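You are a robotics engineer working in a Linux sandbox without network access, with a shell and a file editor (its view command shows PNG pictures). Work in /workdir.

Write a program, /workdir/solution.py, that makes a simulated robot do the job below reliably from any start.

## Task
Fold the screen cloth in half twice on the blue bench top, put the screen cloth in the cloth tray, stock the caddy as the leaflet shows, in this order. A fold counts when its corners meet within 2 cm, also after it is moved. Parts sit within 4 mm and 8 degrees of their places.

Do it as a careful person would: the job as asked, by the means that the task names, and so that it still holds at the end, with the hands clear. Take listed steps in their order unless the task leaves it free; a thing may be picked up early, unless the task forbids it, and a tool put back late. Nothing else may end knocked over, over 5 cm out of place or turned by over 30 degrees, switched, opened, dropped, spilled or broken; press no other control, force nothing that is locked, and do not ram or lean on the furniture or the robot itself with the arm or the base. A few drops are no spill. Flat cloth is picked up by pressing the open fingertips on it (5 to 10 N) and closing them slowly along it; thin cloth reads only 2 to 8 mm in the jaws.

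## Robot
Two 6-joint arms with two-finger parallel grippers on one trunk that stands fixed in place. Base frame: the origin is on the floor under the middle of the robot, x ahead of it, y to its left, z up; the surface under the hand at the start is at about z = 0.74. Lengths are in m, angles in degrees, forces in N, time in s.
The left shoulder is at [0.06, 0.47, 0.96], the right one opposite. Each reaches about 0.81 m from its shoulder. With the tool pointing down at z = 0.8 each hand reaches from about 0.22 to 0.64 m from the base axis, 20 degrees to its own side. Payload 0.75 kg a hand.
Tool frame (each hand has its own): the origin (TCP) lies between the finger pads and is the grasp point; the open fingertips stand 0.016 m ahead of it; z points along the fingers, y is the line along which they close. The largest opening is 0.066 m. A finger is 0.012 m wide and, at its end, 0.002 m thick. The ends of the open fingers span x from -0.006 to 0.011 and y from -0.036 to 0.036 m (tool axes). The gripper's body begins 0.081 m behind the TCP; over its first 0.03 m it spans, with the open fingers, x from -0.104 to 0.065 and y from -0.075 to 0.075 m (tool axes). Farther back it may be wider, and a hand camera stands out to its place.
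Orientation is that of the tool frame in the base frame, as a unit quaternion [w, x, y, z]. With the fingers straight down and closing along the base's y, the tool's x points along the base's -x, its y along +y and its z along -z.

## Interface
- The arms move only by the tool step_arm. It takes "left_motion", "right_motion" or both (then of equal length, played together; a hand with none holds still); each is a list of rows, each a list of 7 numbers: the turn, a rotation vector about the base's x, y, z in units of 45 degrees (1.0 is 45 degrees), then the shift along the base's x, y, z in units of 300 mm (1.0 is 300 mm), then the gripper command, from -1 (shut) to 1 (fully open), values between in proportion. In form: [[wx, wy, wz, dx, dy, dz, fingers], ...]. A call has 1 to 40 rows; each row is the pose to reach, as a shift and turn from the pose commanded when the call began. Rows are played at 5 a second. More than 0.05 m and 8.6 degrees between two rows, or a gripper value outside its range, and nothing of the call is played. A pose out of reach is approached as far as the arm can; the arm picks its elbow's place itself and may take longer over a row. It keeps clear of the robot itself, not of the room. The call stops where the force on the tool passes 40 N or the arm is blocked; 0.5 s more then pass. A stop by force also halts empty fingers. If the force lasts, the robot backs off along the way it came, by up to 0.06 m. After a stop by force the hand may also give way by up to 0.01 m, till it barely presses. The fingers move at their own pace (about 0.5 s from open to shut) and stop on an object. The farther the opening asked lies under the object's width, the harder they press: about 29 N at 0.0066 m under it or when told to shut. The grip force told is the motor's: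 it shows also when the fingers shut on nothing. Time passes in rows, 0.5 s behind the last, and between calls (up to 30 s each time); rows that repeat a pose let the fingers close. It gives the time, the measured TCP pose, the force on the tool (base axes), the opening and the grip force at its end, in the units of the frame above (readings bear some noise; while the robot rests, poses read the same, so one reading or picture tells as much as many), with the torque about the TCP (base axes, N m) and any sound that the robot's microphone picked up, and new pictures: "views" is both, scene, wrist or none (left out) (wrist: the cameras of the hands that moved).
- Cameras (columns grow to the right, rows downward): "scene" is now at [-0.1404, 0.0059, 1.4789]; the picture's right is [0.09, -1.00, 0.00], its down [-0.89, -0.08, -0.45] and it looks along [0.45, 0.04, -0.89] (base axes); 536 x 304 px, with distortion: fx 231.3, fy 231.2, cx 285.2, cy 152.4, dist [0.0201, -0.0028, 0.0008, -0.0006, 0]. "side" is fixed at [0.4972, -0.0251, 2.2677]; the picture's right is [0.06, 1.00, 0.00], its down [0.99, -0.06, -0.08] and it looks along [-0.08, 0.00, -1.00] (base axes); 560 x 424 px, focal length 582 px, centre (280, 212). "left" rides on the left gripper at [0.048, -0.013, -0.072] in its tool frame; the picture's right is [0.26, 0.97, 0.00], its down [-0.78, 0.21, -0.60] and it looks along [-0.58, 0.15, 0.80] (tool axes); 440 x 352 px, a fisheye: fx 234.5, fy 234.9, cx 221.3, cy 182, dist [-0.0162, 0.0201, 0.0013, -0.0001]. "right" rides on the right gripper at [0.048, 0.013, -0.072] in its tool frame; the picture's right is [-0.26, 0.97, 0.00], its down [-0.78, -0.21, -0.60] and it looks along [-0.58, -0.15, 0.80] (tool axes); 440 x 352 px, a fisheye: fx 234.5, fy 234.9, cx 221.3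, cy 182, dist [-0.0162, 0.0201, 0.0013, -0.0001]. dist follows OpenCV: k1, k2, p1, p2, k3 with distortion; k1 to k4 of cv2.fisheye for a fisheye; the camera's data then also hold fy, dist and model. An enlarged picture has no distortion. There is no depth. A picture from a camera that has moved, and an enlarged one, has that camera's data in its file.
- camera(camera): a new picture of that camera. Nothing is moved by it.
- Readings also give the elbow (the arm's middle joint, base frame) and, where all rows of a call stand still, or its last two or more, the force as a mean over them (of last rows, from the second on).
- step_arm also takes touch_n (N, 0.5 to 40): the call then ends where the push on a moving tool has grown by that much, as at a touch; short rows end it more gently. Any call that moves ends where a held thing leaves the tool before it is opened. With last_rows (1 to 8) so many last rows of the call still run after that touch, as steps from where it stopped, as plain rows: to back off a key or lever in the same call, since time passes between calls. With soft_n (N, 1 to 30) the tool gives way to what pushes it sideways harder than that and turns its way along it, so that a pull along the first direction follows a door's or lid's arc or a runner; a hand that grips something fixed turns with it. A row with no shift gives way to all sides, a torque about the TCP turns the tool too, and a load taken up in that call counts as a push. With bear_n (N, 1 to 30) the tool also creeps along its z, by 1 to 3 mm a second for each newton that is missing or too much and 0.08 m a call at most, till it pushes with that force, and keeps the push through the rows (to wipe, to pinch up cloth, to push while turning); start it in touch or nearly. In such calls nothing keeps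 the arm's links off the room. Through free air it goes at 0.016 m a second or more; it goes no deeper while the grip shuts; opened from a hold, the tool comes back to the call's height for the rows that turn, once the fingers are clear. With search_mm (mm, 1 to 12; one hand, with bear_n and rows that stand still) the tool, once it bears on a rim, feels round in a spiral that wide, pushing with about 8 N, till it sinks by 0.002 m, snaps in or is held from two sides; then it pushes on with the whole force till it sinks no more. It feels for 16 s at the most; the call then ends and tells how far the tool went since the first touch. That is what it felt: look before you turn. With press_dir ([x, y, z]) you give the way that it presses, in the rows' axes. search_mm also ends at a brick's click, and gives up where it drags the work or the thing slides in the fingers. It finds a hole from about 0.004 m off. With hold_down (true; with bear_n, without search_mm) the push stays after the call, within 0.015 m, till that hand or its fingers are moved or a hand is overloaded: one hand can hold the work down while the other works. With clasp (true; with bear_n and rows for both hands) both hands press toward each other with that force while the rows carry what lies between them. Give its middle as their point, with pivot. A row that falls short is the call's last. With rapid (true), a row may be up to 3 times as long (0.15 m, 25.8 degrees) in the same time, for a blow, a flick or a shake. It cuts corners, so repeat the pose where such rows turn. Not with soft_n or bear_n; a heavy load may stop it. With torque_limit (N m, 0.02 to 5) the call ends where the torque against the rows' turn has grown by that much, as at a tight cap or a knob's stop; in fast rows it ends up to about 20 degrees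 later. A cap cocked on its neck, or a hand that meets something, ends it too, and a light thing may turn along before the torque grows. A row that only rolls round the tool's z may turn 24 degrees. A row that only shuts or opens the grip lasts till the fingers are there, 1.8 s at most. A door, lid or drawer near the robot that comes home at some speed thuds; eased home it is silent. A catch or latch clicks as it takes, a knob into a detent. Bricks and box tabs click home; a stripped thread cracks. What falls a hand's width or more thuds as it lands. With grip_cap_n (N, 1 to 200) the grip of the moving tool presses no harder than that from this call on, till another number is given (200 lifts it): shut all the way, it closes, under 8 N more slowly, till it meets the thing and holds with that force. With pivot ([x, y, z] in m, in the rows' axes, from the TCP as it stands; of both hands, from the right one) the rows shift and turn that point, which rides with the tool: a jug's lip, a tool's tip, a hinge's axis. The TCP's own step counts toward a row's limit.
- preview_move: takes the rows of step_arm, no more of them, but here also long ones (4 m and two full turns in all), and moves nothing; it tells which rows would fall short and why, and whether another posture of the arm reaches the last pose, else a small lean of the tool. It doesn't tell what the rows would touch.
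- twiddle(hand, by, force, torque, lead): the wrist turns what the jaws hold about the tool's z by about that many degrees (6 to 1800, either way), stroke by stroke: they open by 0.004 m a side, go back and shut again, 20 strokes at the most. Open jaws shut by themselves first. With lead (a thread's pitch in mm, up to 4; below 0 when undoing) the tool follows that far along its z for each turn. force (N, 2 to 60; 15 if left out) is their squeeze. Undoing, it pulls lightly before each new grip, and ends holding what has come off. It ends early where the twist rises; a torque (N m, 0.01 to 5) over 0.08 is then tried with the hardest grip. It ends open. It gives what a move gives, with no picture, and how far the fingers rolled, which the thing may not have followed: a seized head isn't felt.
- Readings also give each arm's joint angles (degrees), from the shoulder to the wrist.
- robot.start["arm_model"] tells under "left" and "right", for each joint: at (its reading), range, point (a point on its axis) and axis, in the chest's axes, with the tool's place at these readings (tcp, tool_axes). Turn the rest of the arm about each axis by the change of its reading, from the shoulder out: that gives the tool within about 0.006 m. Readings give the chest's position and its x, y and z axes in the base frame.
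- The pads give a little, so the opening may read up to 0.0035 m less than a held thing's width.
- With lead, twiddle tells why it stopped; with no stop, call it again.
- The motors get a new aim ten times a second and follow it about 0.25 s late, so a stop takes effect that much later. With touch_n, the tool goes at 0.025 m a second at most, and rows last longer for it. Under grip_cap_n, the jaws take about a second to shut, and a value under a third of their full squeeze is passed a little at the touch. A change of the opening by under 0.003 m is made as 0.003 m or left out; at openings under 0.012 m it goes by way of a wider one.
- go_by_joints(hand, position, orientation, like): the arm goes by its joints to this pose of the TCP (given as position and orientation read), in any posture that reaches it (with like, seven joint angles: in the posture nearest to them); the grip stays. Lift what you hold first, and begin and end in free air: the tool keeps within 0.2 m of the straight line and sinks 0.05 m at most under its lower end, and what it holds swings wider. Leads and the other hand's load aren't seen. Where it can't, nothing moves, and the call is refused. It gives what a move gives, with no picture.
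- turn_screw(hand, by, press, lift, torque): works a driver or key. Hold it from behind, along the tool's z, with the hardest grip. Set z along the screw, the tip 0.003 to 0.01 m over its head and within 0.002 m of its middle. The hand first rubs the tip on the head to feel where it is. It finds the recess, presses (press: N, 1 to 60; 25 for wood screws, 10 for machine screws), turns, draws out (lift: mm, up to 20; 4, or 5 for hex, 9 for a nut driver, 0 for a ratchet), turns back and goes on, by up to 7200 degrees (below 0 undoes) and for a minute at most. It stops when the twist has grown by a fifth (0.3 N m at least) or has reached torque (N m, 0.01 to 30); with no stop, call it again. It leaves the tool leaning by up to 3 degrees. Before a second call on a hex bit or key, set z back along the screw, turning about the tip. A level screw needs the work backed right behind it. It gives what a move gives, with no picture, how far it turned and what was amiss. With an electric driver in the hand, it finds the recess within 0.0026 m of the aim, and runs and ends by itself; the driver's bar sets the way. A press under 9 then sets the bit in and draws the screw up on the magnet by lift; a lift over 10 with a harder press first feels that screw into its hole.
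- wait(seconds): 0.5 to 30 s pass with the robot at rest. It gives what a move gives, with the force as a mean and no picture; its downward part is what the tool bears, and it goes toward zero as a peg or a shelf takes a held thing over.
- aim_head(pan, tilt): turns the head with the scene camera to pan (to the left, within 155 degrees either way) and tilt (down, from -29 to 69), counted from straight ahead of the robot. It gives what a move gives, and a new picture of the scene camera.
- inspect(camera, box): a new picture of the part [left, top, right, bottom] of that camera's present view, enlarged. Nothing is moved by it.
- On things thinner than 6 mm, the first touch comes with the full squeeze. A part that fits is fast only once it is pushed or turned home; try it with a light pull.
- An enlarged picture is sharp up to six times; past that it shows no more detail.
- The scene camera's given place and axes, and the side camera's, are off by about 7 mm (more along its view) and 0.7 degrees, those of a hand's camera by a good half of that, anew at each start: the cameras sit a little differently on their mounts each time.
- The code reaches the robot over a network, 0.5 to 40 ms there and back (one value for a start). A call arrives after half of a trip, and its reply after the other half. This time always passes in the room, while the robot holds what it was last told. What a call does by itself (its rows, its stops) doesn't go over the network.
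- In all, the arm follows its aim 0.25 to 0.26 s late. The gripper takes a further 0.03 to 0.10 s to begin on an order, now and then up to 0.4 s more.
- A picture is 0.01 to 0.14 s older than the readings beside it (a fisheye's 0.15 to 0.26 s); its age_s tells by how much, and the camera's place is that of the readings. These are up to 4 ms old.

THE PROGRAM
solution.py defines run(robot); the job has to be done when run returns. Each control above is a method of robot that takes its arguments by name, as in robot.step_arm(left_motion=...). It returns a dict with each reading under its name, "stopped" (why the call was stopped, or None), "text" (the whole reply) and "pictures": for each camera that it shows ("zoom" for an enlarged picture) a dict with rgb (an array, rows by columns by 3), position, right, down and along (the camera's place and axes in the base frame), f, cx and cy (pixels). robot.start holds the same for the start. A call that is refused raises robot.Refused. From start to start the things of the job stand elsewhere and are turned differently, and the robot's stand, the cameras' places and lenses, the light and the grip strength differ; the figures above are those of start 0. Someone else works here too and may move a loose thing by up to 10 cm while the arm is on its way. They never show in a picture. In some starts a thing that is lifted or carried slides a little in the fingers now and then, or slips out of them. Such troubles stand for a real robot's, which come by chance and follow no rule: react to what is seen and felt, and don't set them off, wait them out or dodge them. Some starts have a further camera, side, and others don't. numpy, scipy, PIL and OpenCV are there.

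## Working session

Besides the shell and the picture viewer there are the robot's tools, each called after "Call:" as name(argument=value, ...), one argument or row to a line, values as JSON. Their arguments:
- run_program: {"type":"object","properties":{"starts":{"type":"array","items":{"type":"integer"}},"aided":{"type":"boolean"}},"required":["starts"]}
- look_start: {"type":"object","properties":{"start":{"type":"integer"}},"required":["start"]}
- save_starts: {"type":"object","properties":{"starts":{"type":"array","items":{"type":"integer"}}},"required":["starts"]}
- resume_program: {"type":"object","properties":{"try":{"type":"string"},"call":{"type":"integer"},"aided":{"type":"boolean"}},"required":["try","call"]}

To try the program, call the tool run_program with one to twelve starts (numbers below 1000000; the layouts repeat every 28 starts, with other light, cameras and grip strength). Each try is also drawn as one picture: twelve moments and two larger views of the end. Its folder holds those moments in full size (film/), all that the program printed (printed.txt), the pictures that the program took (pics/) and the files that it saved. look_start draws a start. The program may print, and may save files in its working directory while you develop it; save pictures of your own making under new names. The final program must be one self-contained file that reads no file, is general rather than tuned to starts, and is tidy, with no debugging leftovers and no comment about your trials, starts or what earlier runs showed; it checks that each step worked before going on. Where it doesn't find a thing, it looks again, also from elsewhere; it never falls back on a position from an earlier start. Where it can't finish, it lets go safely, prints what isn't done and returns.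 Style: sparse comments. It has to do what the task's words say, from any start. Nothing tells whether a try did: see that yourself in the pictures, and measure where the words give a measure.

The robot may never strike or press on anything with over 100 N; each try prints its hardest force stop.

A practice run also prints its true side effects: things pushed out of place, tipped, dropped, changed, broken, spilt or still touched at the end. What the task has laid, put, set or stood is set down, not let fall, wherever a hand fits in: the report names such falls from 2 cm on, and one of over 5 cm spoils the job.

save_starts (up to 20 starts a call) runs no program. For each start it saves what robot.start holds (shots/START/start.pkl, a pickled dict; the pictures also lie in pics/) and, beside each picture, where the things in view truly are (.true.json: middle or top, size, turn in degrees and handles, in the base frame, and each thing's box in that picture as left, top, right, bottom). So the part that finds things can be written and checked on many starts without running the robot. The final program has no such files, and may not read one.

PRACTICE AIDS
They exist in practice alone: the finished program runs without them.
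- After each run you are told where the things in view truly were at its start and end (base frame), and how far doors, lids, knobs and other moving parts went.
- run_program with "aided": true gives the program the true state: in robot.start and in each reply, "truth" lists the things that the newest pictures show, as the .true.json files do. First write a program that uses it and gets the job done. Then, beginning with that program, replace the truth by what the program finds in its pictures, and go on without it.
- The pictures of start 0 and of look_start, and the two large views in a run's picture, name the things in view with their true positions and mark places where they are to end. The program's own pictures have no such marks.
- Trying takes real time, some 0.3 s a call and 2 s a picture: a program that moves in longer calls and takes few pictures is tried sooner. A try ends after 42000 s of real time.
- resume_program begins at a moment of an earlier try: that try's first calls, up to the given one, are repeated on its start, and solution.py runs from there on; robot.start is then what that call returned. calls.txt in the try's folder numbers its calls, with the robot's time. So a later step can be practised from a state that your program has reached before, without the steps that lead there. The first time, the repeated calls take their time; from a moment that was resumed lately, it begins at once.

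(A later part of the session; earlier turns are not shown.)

```bash
cd /workdir && cat src/f_cloth.py
```

```text
HALF = CLOTH_SIDE / 2
EASY_REACH = 0.582
SPAN = CLOTH_SIDE - 0.036
LAYING = np.array([[0.112, 0.175], [0.106, 0.150], [0.08, 0.125], [-0.005, 0.068], [-0.045, 0.036], [-0.06, 0.03]])
CREEP = 0.00013  # A pressed hand slides outward, by this much for each degree of incline.
TRAY_FLOOR = 0.004
U, V = np.eye(2)


def tip_of(pose):
    return pose[:3] + axes(pose) @ [PAD_X, 0, TIP]


def incline(pose):
    return np.degrees(np.arccos(-axes(pose)[2, 2]))


def fingers_at(arm, xy, z, heading, tilt=0.0, lean=0.0, level=0.0):
    """The pose with the fingertips at a point, z over the bench; lean tips the wrist leftward.

    For more reach it is tilted by up to level degrees more, then inclined toward the shoulder.
    """
    inward = -toward(arm.outward(xy))
    way = -np.sign(inward @ toward(heading))
    for more in np.arange(0, 60, 1.5):
        R = axes([0, 0, 0, heading, tilt + way * min(more, level), 0])
        R = turn(at(left_of(inward) * np.radians(max(0, more - level)), 0)) @ turn(at(toward(heading) * -np.radians(lean), 0)) @ R
        tcp = at(xy, BENCH + z + 0.005 * abs(R[2, 0])) - R @ [PAD_X, 0, TIP]
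        if norm(tcp - R[:, 2] * arm.hand_length - arm.shoulder) < EASY_REACH:
            break
    return pose_of(tcp, R)


def hanging(rig, frame, t, z, span=SPAN):
    """Both hands at the ends of the cloth's middle line, which runs along u."""
    return {hand: fingers_at(rig.arms[hand], frame.xy(side * span / 2, t), z, frame.angle + 90 + 90 * side,
                             level=45 if z < 0.04 and frame.angle > 45 else 18 * (side > 0)) for hand, side in zip(HANDS, (1, -1))}


def closed_corner(rig, frame, s, t, z):
    return fingers_at(rig.arms["right"], frame.xy(s, t), z, frame.angle, lean=-26)


def open_corner(rig, frame, s, t, z, lean=0.0):
    return fingers_at(rig.arms["left"], frame.xy(s, t), z, frame.angle - 90, 22, lean, 18)


def across(rig, frame, s, t, z, lean=0.0):
    return fingers_at(rig.arms["left"], frame.xy(s, t), z, frame.angle + 90, 0, -lean, 35)


def overhead(rig, frame, s, t, z):
    """The left hand over a point, with its camera on one of the packet's open sides."""
    arm, xy = rig.arms["left"], frame.xy(s, t)
    return fingers_at(arm, xy, z, min(frame.angle - np.array([90, 180]), key=lambda heading: abs(wrap(heading - arm.outward(xy)))))


def together(rig, stations, gaps=None, **options):
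    return rig.move({hand: [station[hand] for station in stations] for hand in stations[0]}, gaps, **options)


def strip_work(rig, frame):
    """The hands' poses in making a strip and folding it: hand, opening, the incline that does no harm, poses."""
    lays = [hanging(rig, frame, t, z) for t, z in LAYING[[1, -1]]]
    return (("left", 0.04, 30, [lay["left"] for lay in lays]), ("right", 0.01, 36, [lay["right"] for lay in lays]),
            ("right", 0.02, 36, [closed_corner(rig, frame, s, -0.06, z) for s, z in ((-0.132, 0.014), (-0.08, 0.06), (0.05, 0.06))]),
            ("right", 0.05, 36, [closed_corner(rig, frame, s, -0.074, z) for s, z in ((0.088, 0.037), (0.116, 0.064))]),
            ("left", 0.04, 26, [open_corner(rig, frame, s, 0.056, z) for s, z in ((-0.133, 0), (-0.08, 0.06), (0.13, 0))]),
            ("left", 0.04, 10, [across(rig, frame, s, t, 0) for s, t in ((0.15, 0.06), (0.02, 0.01))]))


def strip_points(frame, open_edge=0.075):
    return at(frame.xy(*block([-HALF, -0.08, 0], [HALF, open_edge, 0], 0.02)[:, :2].T), CLOTH_Z)


def strip_merit(rig, frame, solids, edge):
    """The least clearance of cloth and hands, less a toll for long reaches."""
    outline = strip_points(frame)
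    room = [clearance(outline, solids) + 0.012, outline[:, 0].min() - edge + 0.015]
    if min(room) < 0.005:
        return min(room) - 1
    toll, work = 0.3 * max(0, -clearance(strip_points(frame, LAYING[0, 0] + 0.02), solids)), strip_work(rig, frame)
    for hand, gap, harmless, poses in work:
        points = swept(hand, poses, gap)
        room += [clearance(points, solids), 5 * (clearance(points, [TRUNK]) - 0.01)]
        toll += max(0, max(map(incline, poses)) - harmless) ** 2 * 3e-5 + max(0, max(map(rig.arms[hand].stretch, poses)) - EASY_REACH)
    return min(*room, 0.02) - toll - 4e-5 * work[0][3][-1][5] ** 2


def plan_strip(rig, near, solids, edge):
    def merit(place):
        return strip_merit(rig, Frame(place[:2], place[2]), solids, edge)
    places = block([0.4, near[1] - 0.06, 0], [0.49, near[1] + 0.09, 0], 0.03)
    found = [max((place + [0, 0, angle] for place in places), key=merit) for angle in (0, 15)]
    for step in (0.015, 0.008, 0.004):
        changes = block([-1] * 3, [1] * 3, 1) * [step, step, 400 * step]
        found = [max(place + changes, key=merit) for place in found]
    best = max(found, key=merit)
    return Frame(best[:2], best[2]), merit(best)


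def middle_line(corners):
    """The line to fold along, u pointing to the left, and its length."""
    left, right = corners[:2].mean(0), corners[2:].mean(0)
    return Frame((left + right) / 2 - 0.001 * left_of(unit(left - right)), bearing(left - right)), norm(left - right)


def slide_caddy(rig, bench, needed, line):
    """Takes the caddy by the web between two holes and slides it off the needed points, while the left hand pins the cloth.

    An edge that is caught under it yields only to a slow, steady pull.
    """
    def room(shift):
        caddy = caddy_at(bench.caddy + [*shift, 0])
        gaps = [clearance(needed, [caddy])] + [caddy.distance(foot) - part.radius + 0.005 for part, foot in bench.parts.items()]
        return min(*gaps, 0.01) - 0.1 * shift @ line.u
    if bench.caddy_slides == 2:
        raise Failed("the cloth is caught under the caddy")
    bench.caddy_slides += 1
    arm, shift = rig.arms["right"], max(0.024 * toward(np.arange(0, 360, 5)), key=room)
    web = min(bench.caddy[:2] + spun([[-0.088, -0.002], [0.087, -0.002]], bench.caddy[2]), key=lambda xy: norm(needed[:, :2] - xy).min())
    heading = min(bench.caddy[2] + np.array([0, 180]), key=lambda heading: abs(wrap(heading - arm.outward(web))))
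    hold, pin = fingers_at(arm, web, CADDY_TOP - BENCH - 0.011, heading), hanging(rig, line, 0, 0.001, 0.2)["left"]
    go(rig, {"left": raised(pin, 0.12)}, {"left": 0.04})
    touch_down(rig, {"left": pin}, 0.04, 20)
    travel(rig, hold, TRAVEL, {"right": 0.06})
    if rig.move({"right": [raised(hold, 0.025), hold]}, pace=0.01):
        rig.grip({"right": 0.0}, rows=3, rest=2, grip_cap_n=GRIP)
        note("web", rig.gap("right") * 1000, shift * 1000, room(shift) * 1000)
        hold = rig.pose("right")
        for share in np.arange(1, 13) / 12:
            rig.move({"right": hold + [*share * shift, 0, 0, 0, 0]}, pace=0.002)
            rig.take(rig.robot.wait(seconds=15))
            note("slid", line)
    release(rig, 0.055)
    go(rig, {"left": raised(pin, 0.03)}, pace=0.006)
    park(rig, "left")
    bench.survey()


def make_room(rig, bench, corners):
    """Plans where the strip will lie; None if things stood in the way and had to be set aside."""
    line, length = middle_line(corners)
    pinch = swept("right", [hanging(rig, line, 0, z, length - 0.036)["right"] for z in (0, 0.03, 0.06)], 0.04)
    spread = at(line.xy(*block([-HALF, -HALF, 0], [HALF, HALF, 0], 0.005)[:, :2].T), CLOTH_Z)
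    if clearance(np.vstack([pinch, spread]), [caddy_at(bench.caddy)]) < 0.003:
        return slide_caddy(rig, bench, np.vstack([pinch, spread]), line)
    blocking = [part for part, foot in bench.parts.items() if clearance(pinch, part.solids(foot)) < 0.009]
    backdrop = [Backdrop(rig.whole)]
    frame, merit = plan_strip(rig, line.origin, bench.solids(blocking) + backdrop, bench.edge)
    if merit < 0.0065:
        frame, merit = plan_strip(rig, line.origin, bench.solids(PARTS) + backdrop, bench.edge)
    needed = np.vstack([pinch, strip_points(frame)] + [swept(hand, poses, gap) for hand, gap, _, poses in strip_work(rig, frame)])
    blocking = [part for part, foot in bench.parts.items() if clearance(needed, part.solids(foot)) < 0.004 or part in blocking]
    note("plan", frame.origin * 1000, frame.angle, merit * 1000, [part.name for part in blocking])
    for part in blocking:
        Errand(bench, part).persist(Errand.set_aside, np.vstack([needed, spread]))
    return None if blocking else frame


def rim_in(view, frame, ground=blue, height=0.0):
    points, normals = rim_on_bench(view, *cloth_rim(view, ground), CLOTH_Z + height)
    return frame.local(points), spun(normals, -frame.angle)


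def edge_near(rim, place, out, width=0.025):
    """How far the rim that faces the way out lies beyond a place; None if it is not seen."""
    points, normals = rim
    beyond, aside = (points - place) @ out, cross2(points - place, np.array(out))
    good = (normals @ out > 0.75) & (np.abs(aside) < width) & (np.abs(beyond) < 0.05)
    return np.median(beyond[good]) if good.sum() > 5 else None


def corner_near(rim, place, along):
    """The open corner near a place, at the end of the cloth that faces the way along; None if it is not seen."""
    corner = np.array(place, float)
    for _ in range(2):
        end, side = edge_near(rim, corner - 0.022 * V, along, 0.018), edge_near(rim, corner - 0.025 * along, V, 0.02)
        corner += (end or 0) * along + (side or 0) * V
    return None if end is None or side is None else corner


def touch_down(rig, poses, gap, force):
    go(rig, {hand: [raised(pose, 0.028), raised(pose, 0.008)] for hand, pose in poses.items()}, dict.fromkeys(poses, gap), pace=0.008)
    return rig.press(poses, force)


def pinch_line(rig, line, length, gap=0.04, force=8, slack=0.01):
    """Pinches the cloth near both ends of a line and lifts it a little; gives the span to carry it by."""
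    poses, empty = hanging(rig, line, 0, 0.001, length - 0.036), HANDS
    for hand, pose in poses.items():
        pose[:2] -= CREEP * incline(pose) * toward(rig.arms[hand].outward(pose))
    for _ in range(4):
        touch_down(rig, {hand: poses[hand] for hand in empty}, gap, force)
        note("down", *[line.local(tip_of(rig.pose(hand))) * 1000 - [side * (length - 0.036) * 500, 0] for hand, side in zip(HANDS, (1, -1))])
        for hand in empty:
            for rows in (6, 2, 1):
                if rig.gap(hand) > gap / 2:
                    rig.press({hand: poses[hand]}, force - 1)
                if rig.grip({hand: 0.0}, rows=rows, rest=2, grip_cap_n=20):
                    break
        note("pinch", [rig.gap(hand) for hand in HANDS], *[line.local(tip_of(rig.pose(hand))) * 1000 - [side * (length - 0.036) * 500, 0] for hand, side in zip(HANDS, (1, -1))], poses["right"][4], (tip_of(rig.pose("right"))[2] - BENCH) * 1000)
        if min(map(rig.gap, HANDS)) > 0.001:
            span = norm(tip_of(rig.pose("left")) - tip_of(rig.pose("right"))) - slack
            together(rig, [hanging(rig, line, 0, z, span + less) for z, less in ((0.005, 0.4 * slack), (0.012, 0), (0.025, 0))], pace=0.008)
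            if min(map(rig.gap, HANDS)) > 0.001:
                return span
            together(rig, [hanging(rig, line, 0, 0.005, span + slack)], pace=0.008)
        empty = [hand for hand in HANDS if rig.gap(hand) <= 0.001]
        go(rig, {hand: raised(poses[hand], 0.02) for hand in empty}, dict.fromkeys(empty, gap), pace=0.008, grip_cap_n=200)
    raise Failed("the cloth could not be pinched")


def take_cloth(rig, bench):
    """Gets hold of the spread cloth by its middle line; gives that line, the span and the place for the strip."""
    for _ in range(5):
        scene = see_cloth(rig)
        frame = make_room(rig, bench, corners_in(rig, scene))
        if frame is None:
            park(rig, "right")
            continue
        line, length = middle_line(corners_in(rig, scene))
        together(rig, [hanging(rig, line, 0, 0.16, CLOTH_SIDE)], dict.fromkeys(HANDS, 0.04), rest=2)
        if not has_moved(rig, scene, rig.zoom(around(line.origin, 0.25))):
            for hand in HANDS:
                match_rim(rig, rig.wrist(hand), scene)
            line, length = middle_line(corners_in(rig, scene))
            together(rig, [hanging(rig, line, 0, z, length - 0.036) for z in (0.12, 0.035)], pace=0.02)
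            if not has_moved(rig, scene, rig.zoom(around(line.origin, 0.25))):
                return line, pinch_line(rig, line, length), frame
        park(rig, *HANDS)
        bench.see_tray()
        bench.survey()
        park(rig, "right")
    raise Failed("the cloth does not stay in its place")


def lay_strip(rig, line, span, frame):
    """Lets the cloth hang in half, turns it and lays it down; the right hand keeps its hold."""
    top, over = LAYING[0, 1], Frame(frame.xy(0, LAYING[0, 0]), frame.angle)
    together(rig, [hanging(rig, line, 0, z, span) for z in (0.045, 0.1, top)], pace=0.015)
    together(rig, [hanging(rig, between(line, over, k), 0, top, span) for k in np.linspace(0.125, 1, 8)], pace=0.02, rest=6)
    note("hang", over)
    stations = [hanging(rig, frame, t, z, span) for t, z in LAYING[1:]]
    t, z = LAYING[-1]
    stations[-1]["right"] = closed_corner(rig, frame, -span / 2, t, z)
    together(rig, stations, pace=0.012)
    note("laid", [rig.gap(hand) for hand in HANDS])
    rig.grip({"left": 0.03}, rows=2, rest=1, grip_cap_n=200)
    rig.move({"left": raised(rig.pose("left"), 0.04), "right": closed_corner(rig, frame, -span / 2, t, 0.013)}, pace=0.008)
    go(rig, {"left": [hanging(rig, frame, 0.12, 0.15, 0.2)["left"], open_corner(rig, frame, -0.07, 0.17, 0.16)]})


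def close_by(rig, way, gap, shift, roll=0.0, lead=0.0, force=20, till=0.0, head_start=0.0):
    """Closes the left hand while it moves along way, so that its rear finger pushes the cloth's edge."""
    steps = [[0, 0, 0, *at(way * head_start * part, 0), gap] for part in (0.5, 1, 1) if head_start]
    for part in np.r_[np.linspace(0.1, 1, 10), 1, 1]:
        tip, ahead = at(-left_of(way), 0) * roll * part, head_start + shift * part + lead * min(1, 3 * part)
        steps.append([*tip, *(at(way * ahead, 0) + np.cross(np.radians(tip), TIP * UP)), gap + (till - gap) * part])
    if not rig.push({"left": steps}, grip_cap_n=force):
        rig.grip({"left": till}, rest=2)


def straddle(rig, frame, posture, edge, t, out, gap, lean, force, outside=0.005):
    """Sets the left hand down with one finger on the cloth and the other just beyond its end, which faces out along u."""
    s = edge + out * (outside - gap / 2)
    for _ in range(3):
        touch_down(rig, {"left": posture(rig, frame, s, t, 0.002, out * lean)}, gap, force)
        rig.grip({"left": gap}, rest=1)
        pose = rig.pose("left")
        finger = max((frame.local(pose[:3] + axes(pose) @ [0.008, side * rig.gap("left") / 2, TIP]) for side in (-1, 1)), key=lambda at_: out * at_[0])
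        beyond = edge_near(rim_in(rig.wrist("left"), frame), finger, out * U, 0.02)
        note("land", (finger - [edge, t]) * 1000, beyond and beyond * 1000, (tip_of(pose)[2] - BENCH) * 1000, pose[5])
        if beyond is None or abs(beyond + outside) < 0.0055:
            break
< truncated lines 278-288 >
    note("near", corner * 1000, float(lower[1] * 1000))
    return corner, np.clip(0.0097 - lower[1], 0.0135, 0.02)


def pinch_open_corner(rig, frame, end, t, gap, loose=0.013, light=0.005):
    """Pinches both layers at the strip's near end with the left hand, and lifts them; gives the place of the hold.

    The grip is light at first, since a firm one on the bench draws the top layer askew.
    """
    slant = Frame(frame.xy(end, t), frame.angle + 5)
    straddle(rig, slant, open_corner, 0.0, 0.0, -1, gap, 2.7, 8)
    close_by(rig, slant.u, gap, (gap - loose) / 2 - 0.002, till=loose, head_start=0.006)
    note("cloth", frame, "f1", rig.gap("left") * 1000)
    pose = raised(rig.pose("left"), 0.003)
    rig.move({"left": pose}, pace=0.002)
    rig.move({"left": pose + [*0.004 * frame.u, 0, 0, 0, 0]}, {"left": light}, pace=0.002, rest=5, grip_cap_n=4)
    note("closed", rig.gap("left") * 1000)
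    if rig.gap("left") > 0.0083:
        rig.grip({"left": light}, rest=3, grip_cap_n=20)
        note("firm", rig.gap("left") * 1000)
    if rig.gap("left") > 0.0083:
        rig.grip({"left": rig.gap("left") + 0.006}, rest=1)
        rig.grip({"left": 0.0}, rest=2, grip_cap_n=200)
        note("again", rig.gap("left") * 1000)
    s = frame.local(tip_of(rig.pose("left")))[0] - 0.005
    for _ in range(3):
        if rig.move({"left": open_corner(rig, frame, s + 0.014, t, 0.028)}, pace=0.01):
            break
    rig.grip({"left": 0.0}, rest=4, grip_cap_n=20)
    note("lifted", rig.gap("left") * 1000)
    return np.array([s, t])


def at_corners(rig, frame, holds, z):
    return {"left": open_corner(rig, frame, *holds[0], z), "right": closed_corner(rig, frame, *holds[1], z)}


def raise_end(rig, frame, corner):
    """Raises the strip's near end by both corners; gives the open corner and the places of the two holds as they lay."""
    held = np.array([frame.local(tip_of(rig.pose("right")))[0], LAYING[-1, 0]])
    corner, inset = see_near_corner(rig, frame, corner)
    for gap in (0.04, 0.04, 0.042, 0.04, 0.038, 0.042):
        hold = pinch_open_corner(rig, frame, *corner - inset * V, gap)
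        holds = np.array([hold, held + 0.003 * V])
        if 0.0015 < rig.gap("left") < 0.009:
            low, high = (at_corners(rig, frame, holds + s * U, z) for s, z in ((0.014, 0.03), (0.05, 0.06)))
            together(rig, [low, high], pace=0.01, rest=2)
            view, bared = rig.wrist("left"), corner + block([0.04, -0.05, 0], [0.06, -0.025, 0], 0.003)[:, :2]
            left_lying = sample(yellow(view.rgb).astype(np.float32), view.pixel(at(frame.xy(*bared.T), CLOTH_Z))).mean()
            note("cloth", frame, "take", rig.gap("left") * 1000, float(left_lying))
            if left_lying < 0.4:
                return corner, holds
            together(rig, [low], pace=0.01)
        rig.move({"left": open_corner(rig, frame, *hold + 0.003 * U, 0.008), "right": closed_corner(rig, frame, *held, 0.013)}, pace=0.008)
        rig.move({"left": open_corner(rig, frame, *hold - 0.012 * U, 0.008)}, {"left": gap}, pace=0.004, grip_cap_n=200)
        note("cloth", frame, "f1", 0.0)
        corner, _ = see_near_corner(rig, frame, corner)
    raise Failed("the strip's end could not be pinched")


def clings(view):
    """Whether a hand camera shows cloth right beside one of the open pads."""
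    (p, R), cloth = view.tool, yellow(view.rgb).astype(np.float32)
    beside = block([PAD_X, view.gap / 2 - 0.005, 0.002], [PAD_X, view.gap / 2 - 0.002, 0.01], 0.001)
    note("cling", *[float(sample(cloth, view.pixel(p + beside * [1, side, 1] @ R.T)).mean()) for side in (-1, 1)])
    return any(sample(cloth, view.pixel(p + beside * [1, side, 1] @ R.T)).mean() > 0.5 for side in (-1, 1))


def free_right_hand(rig, frame):
    """Opens it and draws it off the cloth. Cloth that clings to a pad lets go after a light squeeze while it is slack."""
    s, t = frame.local(tip_of(rig.pose("right")))
    rig.move({"right": closed_corner(rig, frame, s, t, 0.028)}, {"right": 0.01}, pace=0.006, grip_cap_n=200)
    for force in (3, 3, 10, 3, 200, 3):
        go(rig, {"right": closed_corner(rig, frame, s, t - 0.012, 0.038)}, {"right": 0.05}, pace=0.006)
        go(rig, {"right": closed_corner(rig, frame, s + 0.028, t - 0.012, 0.065)}, pace=0.012, rest=2)
        if not clings(rig.wrist("right")):
            return
        go(rig, {"right": closed_corner(rig, frame, s + 0.018, t - 0.004, 0.048)}, {"right": 0.024}, pace=0.006)
        for squeeze in (200, force):
            rig.grip({"right": 0.004 * (squeeze != force)}, rest=2, grip_cap_n=squeeze)
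            rig.grip({"right": 0.03}, rest=2, grip_cap_n=200)
            note("look", "right")
    raise Failed("the cloth clings to the right hand")


def let_flap_go(rig, frame):
    """The right hand lets go while the left still holds; then the left unrolls the hem."""
    free_right_hand(rig, frame)
    s, t = frame.local(tip_of(rig.pose("left")))
    for ahead, z, pace in ((0.015, 0.012, 0.004), (0.046, 0.012, 0.006), (0.05, 0.055, 0.015)):
        rig.move({"left": open_corner(rig, frame, s + ahead, t, z)}, {"left": 0.03}, pace=pace, grip_cap_n=200)
    go(rig, {"right": [rig.pose("right") + [*-0.02 * frame.v, 0.07, 0, 0, 0], PARK["right"]]})


def fold_strip(rig, frame):
    """Takes the strip's near end by both corners and lays it on the far end; gives the packet's open corner."""
    rim = rim_in(rig.zoom(around(frame.origin, 0.2)), frame)
    near, far = (corner_near(rim, [way * HALF, 0.07], way * U) for way in (-1, 1))
    note("cloth", frame, "f1", near, far, [edge_near(rim, [s, -0.075], -V, 0.03) for s in (-0.05, 0.11)])
    if near is None or far is None:
        raise Failed("the folded strip is not to be seen")
    note("save", "strip", None, frame, near)
    near, holds = raise_end(rig, frame, near)
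    length, aside = far[0] - holds[1, 0], far[1] - near[1]
    together(rig, [at_corners(rig, frame, holds + [length - s, aside * share], z)
                   for s, z, share in ((0.19, 0.078, 0.3), (0.153, 0.088, 0.6), (0.115, 0.072, 0.9))], pace=0.012, rest=2)
    seen = corner_near(rim_in(rig.wrist("left"), frame), far, U)
    note("cloth", frame, "far", far, seen)
    if seen is not None:
        far = seen - [0, max(0, seen[1] - far[1] - 0.003) / 2]
    hem = 0.03 if rig.gap("left") > 0.0035 else 0.036
    # The right hand stays behind, or its stiff hem would push the flap too far.
    ends = np.c_[far[0] - hem - np.array([0, 0.028]), holds[:, 1] + far[1] - near[1] - 0.002]
    together(rig, [at_corners(rig, frame, ends - s * U, z) for s, z in ((0.046, 0.062), (0.018, 0.034), (0.003, 0.015))], pace=0.012)
    rig.move({"left": open_corner(rig, frame, *ends[0], 0.012)}, pace=0.004)
    note("cloth", frame, "held", frame.local(tip_of(rig.pose("left"))) - far)
    let_flap_go(rig, frame)
    return far


def flatten(rig, frame, floor, corner, sweep=0.0):
    """Presses down a corner that curls up, after a low sweep toward it."""
    def finger(back, height):
        return overhead(rig, frame, *(corner - 0.004 - back * np.array([1, 0.4])), floor + height)
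    go(rig, {"left": finger(sweep, 0.05)}, {"left": 0.0})
    go(rig, {"left": [finger(sweep, 0.028), finger(0.9 * sweep, 0.014), finger(0, 0.011)]}, pace=0.006)
    rig.press({"left": finger(0, 0.005)}, 4)
    go(rig, {"left": raised(rig.pose("left"), 0.04)}, pace=0.012)
    note("cloth", frame, "tap")


def trailing(packet, goal, share):
    """The packet's frame on its way to the goal, drawn crease first, so that its open end follows without skidding."""
    ahead, aside = goal.local(packet.xy(0.074)) - [0.074, 0]
    points = np.array([packet.xy(0.074), packet.xy(0.074 - max(0.06, 0.85 * aside)), goal.xy(0.074 + min(ahead, 0.18)), goal.xy(0.074)])
    while len(points) > 2:
        points = points[:-1] + share * np.diff(points, axis=0)
    way = points[0] - points[1]
    return Frame(points[0] - share * way - 0.074 * unit(way), bearing(way))


def take_packet(rig, packet, gap=0.04, t=0.009):
    """Grips the packet by its last crease; False if it is not there."""
    go(rig, {"left": across(rig, packet, -0.064, t, 0.06)}, {"left": gap}, rest=2)
    rim = rim_in(rig.wrist("left"), packet)
    beyond = edge_near(rim, [-0.072, t], -U, 0.02)
    note("crease", beyond and beyond * 1000)
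    if beyond is None or abs(beyond) > 0.025:
        return False
    straddle(rig, packet, across, -0.072 - beyond, t, -1, gap, 5, 5, 0.009)
    note("cloth", packet, "land")
    close_by(rig, packet.u, gap, 0.02, 1, 0.006, 10)
    return rig.gap("left") > 0.002


def draw_packet(rig, packet, goal):
    """Draws the held packet to the goal and lets it go; gives its frame as far as it got."""
    hold = packet.local(tip_of(rig.pose("left")))
    note("cloth", packet, "hold", hold, rig.gap("left") * 1000)
    frames = [trailing(packet, goal, share) for share in np.linspace(0, 1, 21)]
    gone = np.cumsum(norm(np.diff([f.xy(*hold) for f in frames], axis=0)))
    heights = np.minimum(np.interp(gone, [0, 0.015, 0.04, 0.1, 0.2], [0.008, 0.025, 0.037, 0.046, 0.052]),
                         np.interp(gone[-1] - gone, [0, 0.04, 0.08], [0.021, 0.043, 0.052]))
    poses = [across(rig, f, hold[0] + 0.4 * max(0, z - 0.02), hold[1], z, min(38, 12 + 1200 * way)) for f, way, z in zip(frames[1:], gone, heights)]
    for stretch in (poses[:9], poses[9:]):
        rig.move({"left": stretch}, pace=0.012)
        if rig.gap("left") < 0.001:
            return min(frames, key=lambda frame: norm(frame.xy(*hold) - tip_of(rig.pose("left"))[:2]))
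    note("cloth", goal, "down", rig.gap("left") * 1000)
    rig.grip({"left": 0.02}, rows=2, rest=1, grip_cap_n=200)
    go(rig, {"left": [across(rig, goal, hold[0] - s, hold[1], z, 38) for s, z in ((0.022, 0.028), (0.035, 0.07))]}, {"left": 0.036}, pace=0.008)
    return goal


def put_in_tray(rig, bench, packet):
    """Gives the packet's frame once it is seen to lie in the tray."""
    for _ in range(5):
        park(rig, "left")
        bench.see_tray()
        packet = see_packet(rig, packet)
        if np.abs(bench.tray.local(packet.origin)).max() < 0.04:
            return packet
        go(rig, {"left": across(rig, packet, -0.064, 0.02, 0.15)}, {"left": 0.04}, grip_cap_n=200)
        if take_packet(rig, packet):
            packet = draw_packet(rig, packet, Frame(bench.tray.xy(0, 0.014), bench.tray.angle - 90))
        else:
            rig.grip({"left": 0.04}, rest=1, grip_cap_n=200)
    raise Failed("the folded cloth could not be brought into the tray")


def layer_corners(view, frame, z, corner, depth, step=0.00025):
    """How far the whole cloth reaches near a corner, and its top layer, which ends at the first sharp line.

    A line that lies deeper than depth inside the cloth's end is taken for a ridge.
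    """
    places = corner + np.stack(np.meshgrid(*[np.arange(-0.05, 0.03, step)] * 2), -1)
    rgb = sample(view.rgb, view.pixel(at(frame.xy(places[..., 0], places[..., 1]), BENCH + z)))
    light, cloth, sharp = np.log(rgb[..., :2].sum(-1) + 20), grown(grown(yellow(blur(rgb, 2)), -2), 2), 0
    for angle in range(0, 180, 12):
        a, b = np.moveaxis(spun(np.stack(np.meshgrid(*[np.arange(-14, 15)] * 2), -1), angle), -1, 0)
        kernel = a * np.exp(-a * a / 3.5 - b * b / 72)
        sharp = np.maximum(sharp, np.abs(cv2.filter2D(light - blur(light, 5), -1, 2 * kernel / np.abs(kernel).sum())))
    if cloth.mean() < 0.03:
        return None
    reach = places.sum(-1)
    rim = places[cloth & (reach > reach[cloth].max() - 0.014)].max(0) - 0.001
    plain = (sharp < max(0.025, 3 * np.median(sharp[cloth]))) | (places < rim - [depth, 0.028]).all(-1)
    top = places[grown(largest(grown(cloth & plain, -5)), 5)]
    return rim, top[top.sum(1).argmax()] + 0.0025


def see_corners(rig, frame, floor, corner, depth):
    """The packet's open corner and that of its top layer, seen from outside."""
    for _ in range(3):
        s, t = frame.local(frame.xy(*corner + 0.028) + 0.048 * toward(overhead(rig, frame, *corner, 0)[3]))
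        go(rig, {"left": overhead(rig, frame, s, t, floor + 0.062)}, {"left": FULL_GAP}, rest=2)
        view = rig.wrist("left")
        pixels = view.pixel(at(frame.xy(*around(corner - 0.01, 0.04)[:, :2].T), BENCH + floor + 0.014)).clip(0, view.size - 1)
        found = layer_corners(rig.wrist("left", np.r_[pixels.min(0), pixels.max(0)]), frame, floor + 0.014, corner, depth)
        if found is not None and np.abs(found[0] - corner).max() < 0.022:
            return found
        corner = corner - 0.03 if found is None else found[0]
    raise Failed("the folded cloth's corner is not to be seen")


def draw_top(rig, frame, floor, corner, top):
    """Pinches the top layer alone at its corner and lays that on the others, following them as they slide."""
    def fingers(s, t, z):
        return {"left": across(rig, frame, s, t - 0.022, floor + z, 2)}
    gap = 0.038
    s, t = top[0] + 0.004 - gap / 2, top[1]
    go(rig, fingers(s, t, 0.05), {"left": gap})
    touch_down(rig, fingers(s, t, 0.004), gap, 3)
    close_by(rig, -frame.u, gap, 0.018)
    rig.move(fingers(frame.local(tip_of(rig.pose("left")))[0], t, 0.022), pace=0.005)
    note("cloth", frame, "pinched", rig.gap("left") * 1000)
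    for z in (0.02, 0.018, 0.011):
        slid = edge_near(rim_in(rig.wrist("left"), frame, pale if floor else blue, floor + 0.004), corner - 0.036 * V, U, 0.014)
        s, t = corner[0] - 0.031 + (slid or 0), corner[1] - 0.002
        note("cloth", frame, "slid", [-0.003, slid])
        rig.move(fingers(s, t, z), pace=0.005)
    rig.move(fingers(s + 0.012, t, 0.012), {"left": 0.024}, pace=0.003, grip_cap_n=200)
    together(rig, [fingers(s + 0.022, t, 0.013), fingers(s + 0.022, t, 0.05)], pace=0.006)


def even_up(rig, frame, floor, corner, overhang=None):
    """Lays the top layer's corner flat on the others; gives the open corner and its overhang.

    The third layer may overhang the lower two and hide them; where that is not given, corner tells where they end.
    """
    depth = HALF
    rim, top = see_corners(rig, frame, floor, corner, depth)
    note("cloth", frame, "first", rim, top - rim)
    for draws, limit in enumerate((0.0135 if floor else 0.016, 0.018, 0.024)):
        for sweep in (0.03, 0) if draws else (0,):
            flatten(rig, frame, floor, top, sweep)
            rim, top = see_corners(rig, frame, floor, rim, depth)
        if overhang is None:
            overhang = np.clip(rim[0] - corner[0], 0, 0.014)
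        goal = rim - [0.7 * overhang, 0.005]
        note("cloth", frame, "seen", rim, top - rim, overhang * 1000, norm(top - goal) * 1000)
        if norm(top - goal) < limit:
            return rim, overhang
        if draws == 2:
            raise Failed("the folded cloth's corners do not meet")
        draw_top(rig, frame, floor, goal, top)
        depth = max(rim[0] - top[0], 0.016) + 0.004
        rim, top = see_corners(rig, frame, floor, rim, depth)
        note("cloth", frame, "drawn", rim, top - rim)
```

```bash
cd /workdir && python3 tools/pat.py 325; cat tools/pat.py; diff old/317/f_cloth.py src/f_cloth.py
```

```text
625 L93 L102 T106 T123 L126 L135
626 L109 L119 T123 T140 L143 L151
627 L95 L103 T107 T124 L127 L136
628 L89 L97 T101 T118 L121 L128
629 L95 L105 T109 T126 L129 L138 D149 L155 L164 L172
630 L118 L127 T131 T148 L151 L159
631 L124 L132 T136 T153 L156 L164
632 L98 L108 T112 T130 L133 L143
633 L104 L114 T118 T135 L138 L147 D159 L165 L174 L183
634 L127 L134 D144 L150 L158 L165 T169 T186 L189 L196
635 L97 L105 T109 T126 L129 L137 D148 L154 L161 L169 D180 L186 L194 L197 L205
636 L89 L96 T100 T117 L120 L129
"""from clean runs: looks (L=see_corners), corrections (D), transfer (T)"""
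import sys,glob,re
for r in sys.argv[1:]:
  for d in sorted(glob.glob(f'/workdir/runs/{r}_*')):
    s=''.join(l.split()[3][0] for l in open(d+'/calls.txt'))
    out=[]
    for m in re.finditer(r'(?<=s)ci(?=s)|(?<=sss)cscsc(?=ssssci)|(?<=s)ici(?=s)',s):
        if m.start()<60: continue
        out.append({'ci':'L','cscsc':'D','ici':'T'}[m[0]]+str(m.end()))
    print(d[-3:],' '.join(out))
110,111c110,114
< def slide_caddy(rig, bench, needed, pin):
<     """Takes the caddy by the web between two holes and draws it off the needed points, while the left hand pins the cloth."""
---
> def slide_caddy(rig, bench, needed, line):
>     """Takes the caddy by the web between two holes and slides it off the needed points, while the left hand pins the cloth.
> 
>     An edge that is caught under it yields only to a slow, steady pull.
>     """
114,115c117,119
<         return min([clearance(needed, [caddy])] + [caddy.distance(foot) - part.radius + 0.01 for part, foot in bench.parts.items()])
<     if bench.caddy_drawn:
---
>         gaps = [clearance(needed, [caddy])] + [caddy.distance(foot) - part.radius + 0.005 for part, foot in bench.parts.items()]
>         return min(*gaps, 0.01) - 0.1 * shift @ line.u
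>     if bench.caddy_slides == 2:
117c121,122
<     arm, shift = rig.arms["right"], max(0.025 * toward(np.arange(0, 360, 15)), key=room)
---
>     bench.caddy_slides += 1
>     arm, shift = rig.arms["right"], max(0.024 * toward(np.arange(0, 360, 5)), key=room)
120c125
<     start, end = (fingers_at(arm, xy, CADDY_TOP - BENCH - 0.011, heading) for xy in (web, web + shift))
---
>     hold, pin = fingers_at(arm, web, CADDY_TOP - BENCH - 0.011, heading), hanging(rig, line, 0, 0.001, 0.2)["left"]
122,124c127,129
<     touch_down(rig, {"left": pin}, 0.04, 14)
<     travel(rig, start, TRAVEL, {"right": 0.06})
<     if rig.move({"right": [raised(start, 0.025), start]}, pace=0.01):
---
>     touch_down(rig, {"left": pin}, 0.04, 20)
>     travel(rig, hold, TRAVEL, {"right": 0.06})
>     if rig.move({"right": [raised(hold, 0.025), hold]}, pace=0.01):
126,131c131,136
<         note("web", rig.gap("right") * 1000, shift * 1000)
<         rig.move({"right": [raised(start, 0.012), raised(end, 0.012)]}, pace=0.004)
<         note("slid", (rig.pose("right") - end)[:3] * 1000, rig.reading["right_force"], rig.reading["left_force"])
<         note("look", "right")
<         rig.move({"right": raised(end, -0.001)}, pace=0.004)
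<     bench.caddy_drawn = True
---
>         note("web", rig.gap("right") * 1000, shift * 1000, room(shift) * 1000)
>         hold = rig.pose("right")
>         for share in np.arange(1, 13) / 12:
>             rig.move({"right": hold + [*share * shift, 0, 0, 0, 0]}, pace=0.002)
>             rig.take(rig.robot.wait(seconds=15))
>             note("slid", line)
132a138
>     go(rig, {"left": raised(pin, 0.03)}, pace=0.006)
143c149
<         return slide_caddy(rig, bench, np.vstack([pinch, spread]), hanging(rig, line, 0, 0.001, length - 0.08)["left"])
---
>         return slide_caddy(rig, bench, np.vstack([pinch, spread]), line)
393c399
<     hem = 0.0315 if rig.gap("left") > 0.0035 else 0.036
---
>     hem = 0.03 if rig.gap("left") > 0.0035 else 0.036
536,538c542,545
<     for sweep, limit, last in ((0, 0.0135 if floor else 0.016, False), (0.03, 0.018, False), (0.03, 0.024, True)):
<         flatten(rig, frame, floor, top, sweep)
<         rim, top = see_corners(rig, frame, floor, rim, depth)
---
>     for draws, limit in enumerate((0.0135 if floor else 0.016, 0.018, 0.024)):
>         for sweep in (0.03, 0) if draws else (0,):
>             flatten(rig, frame, floor, top, sweep)
>             rim, top = see_corners(rig, frame, floor, rim, depth)
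545c552
<         if last:
---
>         if draws == 2:
```

```bash
cd /workdir; sed -n 272,292p src/f_cloth.py; cat src/g_run.py
```

```text
        pose = rig.pose("left")
        finger = max((frame.local(pose[:3] + axes(pose) @ [0.008, side * rig.gap("left") / 2, TIP]) for side in (-1, 1)), key=lambda at_: out * at_[0])
        beyond = edge_near(rim_in(rig.wrist("left"), frame), finger, out * U, 0.02)
        note("land", (finger - [edge, t]) * 1000, beyond and beyond * 1000, (tip_of(pose)[2] - BENCH) * 1000, pose[5])
        if beyond is None or abs(beyond + outside) < 0.0055:
            break
        s += out * (beyond + outside)
        rig.move({"left": raised(pose, 0.025)}, pace=0.012)


def see_near_corner(rig, frame, corner):
    """The strip's near open corner from close by, and how far inside it to pinch, going by the lower layer's corner that juts out."""
    go(rig, {"left": open_corner(rig, frame, corner[0] + 0.015, corner[1] - 0.005, 0.05)}, {"left": 0.04}, rest=2, grip_cap_n=200)
    rim = rim_in(rig.wrist("left"), frame)
    seen = corner_near(rim, corner, -U)
    corner = corner if seen is None else np.array([min(seen[0], corner[0] + 0.001), max(seen[1], corner[1] - 0.0015)])
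    lower = max(rim[0][norm(rim[0] - corner) < 0.016] - corner, key=lambda point: point @ [-1, 0.22], default=-0.007 * V)
    note("near", corner * 1000, float(lower[1] * 1000))
    return corner, np.clip(0.0097 - lower[1], 0.0135, 0.02)




def let_go(rig):
    """Lowers what the hands still hold till it rests, opens them and takes them away."""
    for hand in HANDS:
        if rig.arms[hand].order < 0.005 < 5 * rig.gap(hand):
            pose = rig.pose(hand)
            rig.move({hand: raised(pose, min(0, BENCH + 0.03 - pose[2]))}, pace=0.005, touch_n=8)
    rig.grip({hand: max(0.03, min(FULL_GAP, rig.gap(hand) + 0.01)) for hand in HANDS}, rows=3, rest=1, grip_cap_n=200)
    for hand in HANDS:
        pose = rig.pose(hand)
        rig.move({hand: [raised(pose, max(0, BENCH + 0.21 - pose[2])), PARK[hand]]})


def do_cloth(rig, bench, undone):
    line, span, frame = take_cloth(rig, bench)
    lay_strip(rig, line, span, frame)
    corner = fold_strip(rig, frame)
    note("cloth", frame, "f2")
    flatten(rig, frame, 0.0, corner - [0.007, 0.004], 0.018)
    corner, overhang = even_up(rig, frame, 0.0, corner)
    note("save", "packet", bench, frame, corner, overhang)
    undone.pop(0)
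    frame = put_in_tray(rig, bench, Frame(frame.xy(*corner - 0.074), frame.angle))
    note("save", "tray", bench, frame)
    even_up(rig, frame, TRAY_FLOOR, np.array([0.074, 0.068]), 0.6 * overhang)
    park(rig, "left")
    undone.pop(0)


def run(robot):
    rig = Rig(robot)
    bench = Bench(rig)
    undone = ["folding the cloth", "putting it in the tray"] + ["stocking the " + part.name for part in PARTS]
    try:
        park(rig, *HANDS)
        for hand, side in (("right", -1), ("left", 1)):
            calibrate(rig, hand, side)
        bench.see_tray()
        bench.survey()
        park(rig, "right")
        do_cloth(rig, bench, undone)
        bench.survey()
        for part in PARTS:
            Errand(bench, part).persist(Errand.insert)
            undone.pop(0)
        park(rig, "right")
    except (Failed, robot.Refused) as trouble:
        note("FAILED", trouble)
        print(f"Stopped: {trouble}. Not done: {', '.join(undone)}.")
        let_go(rig)
```

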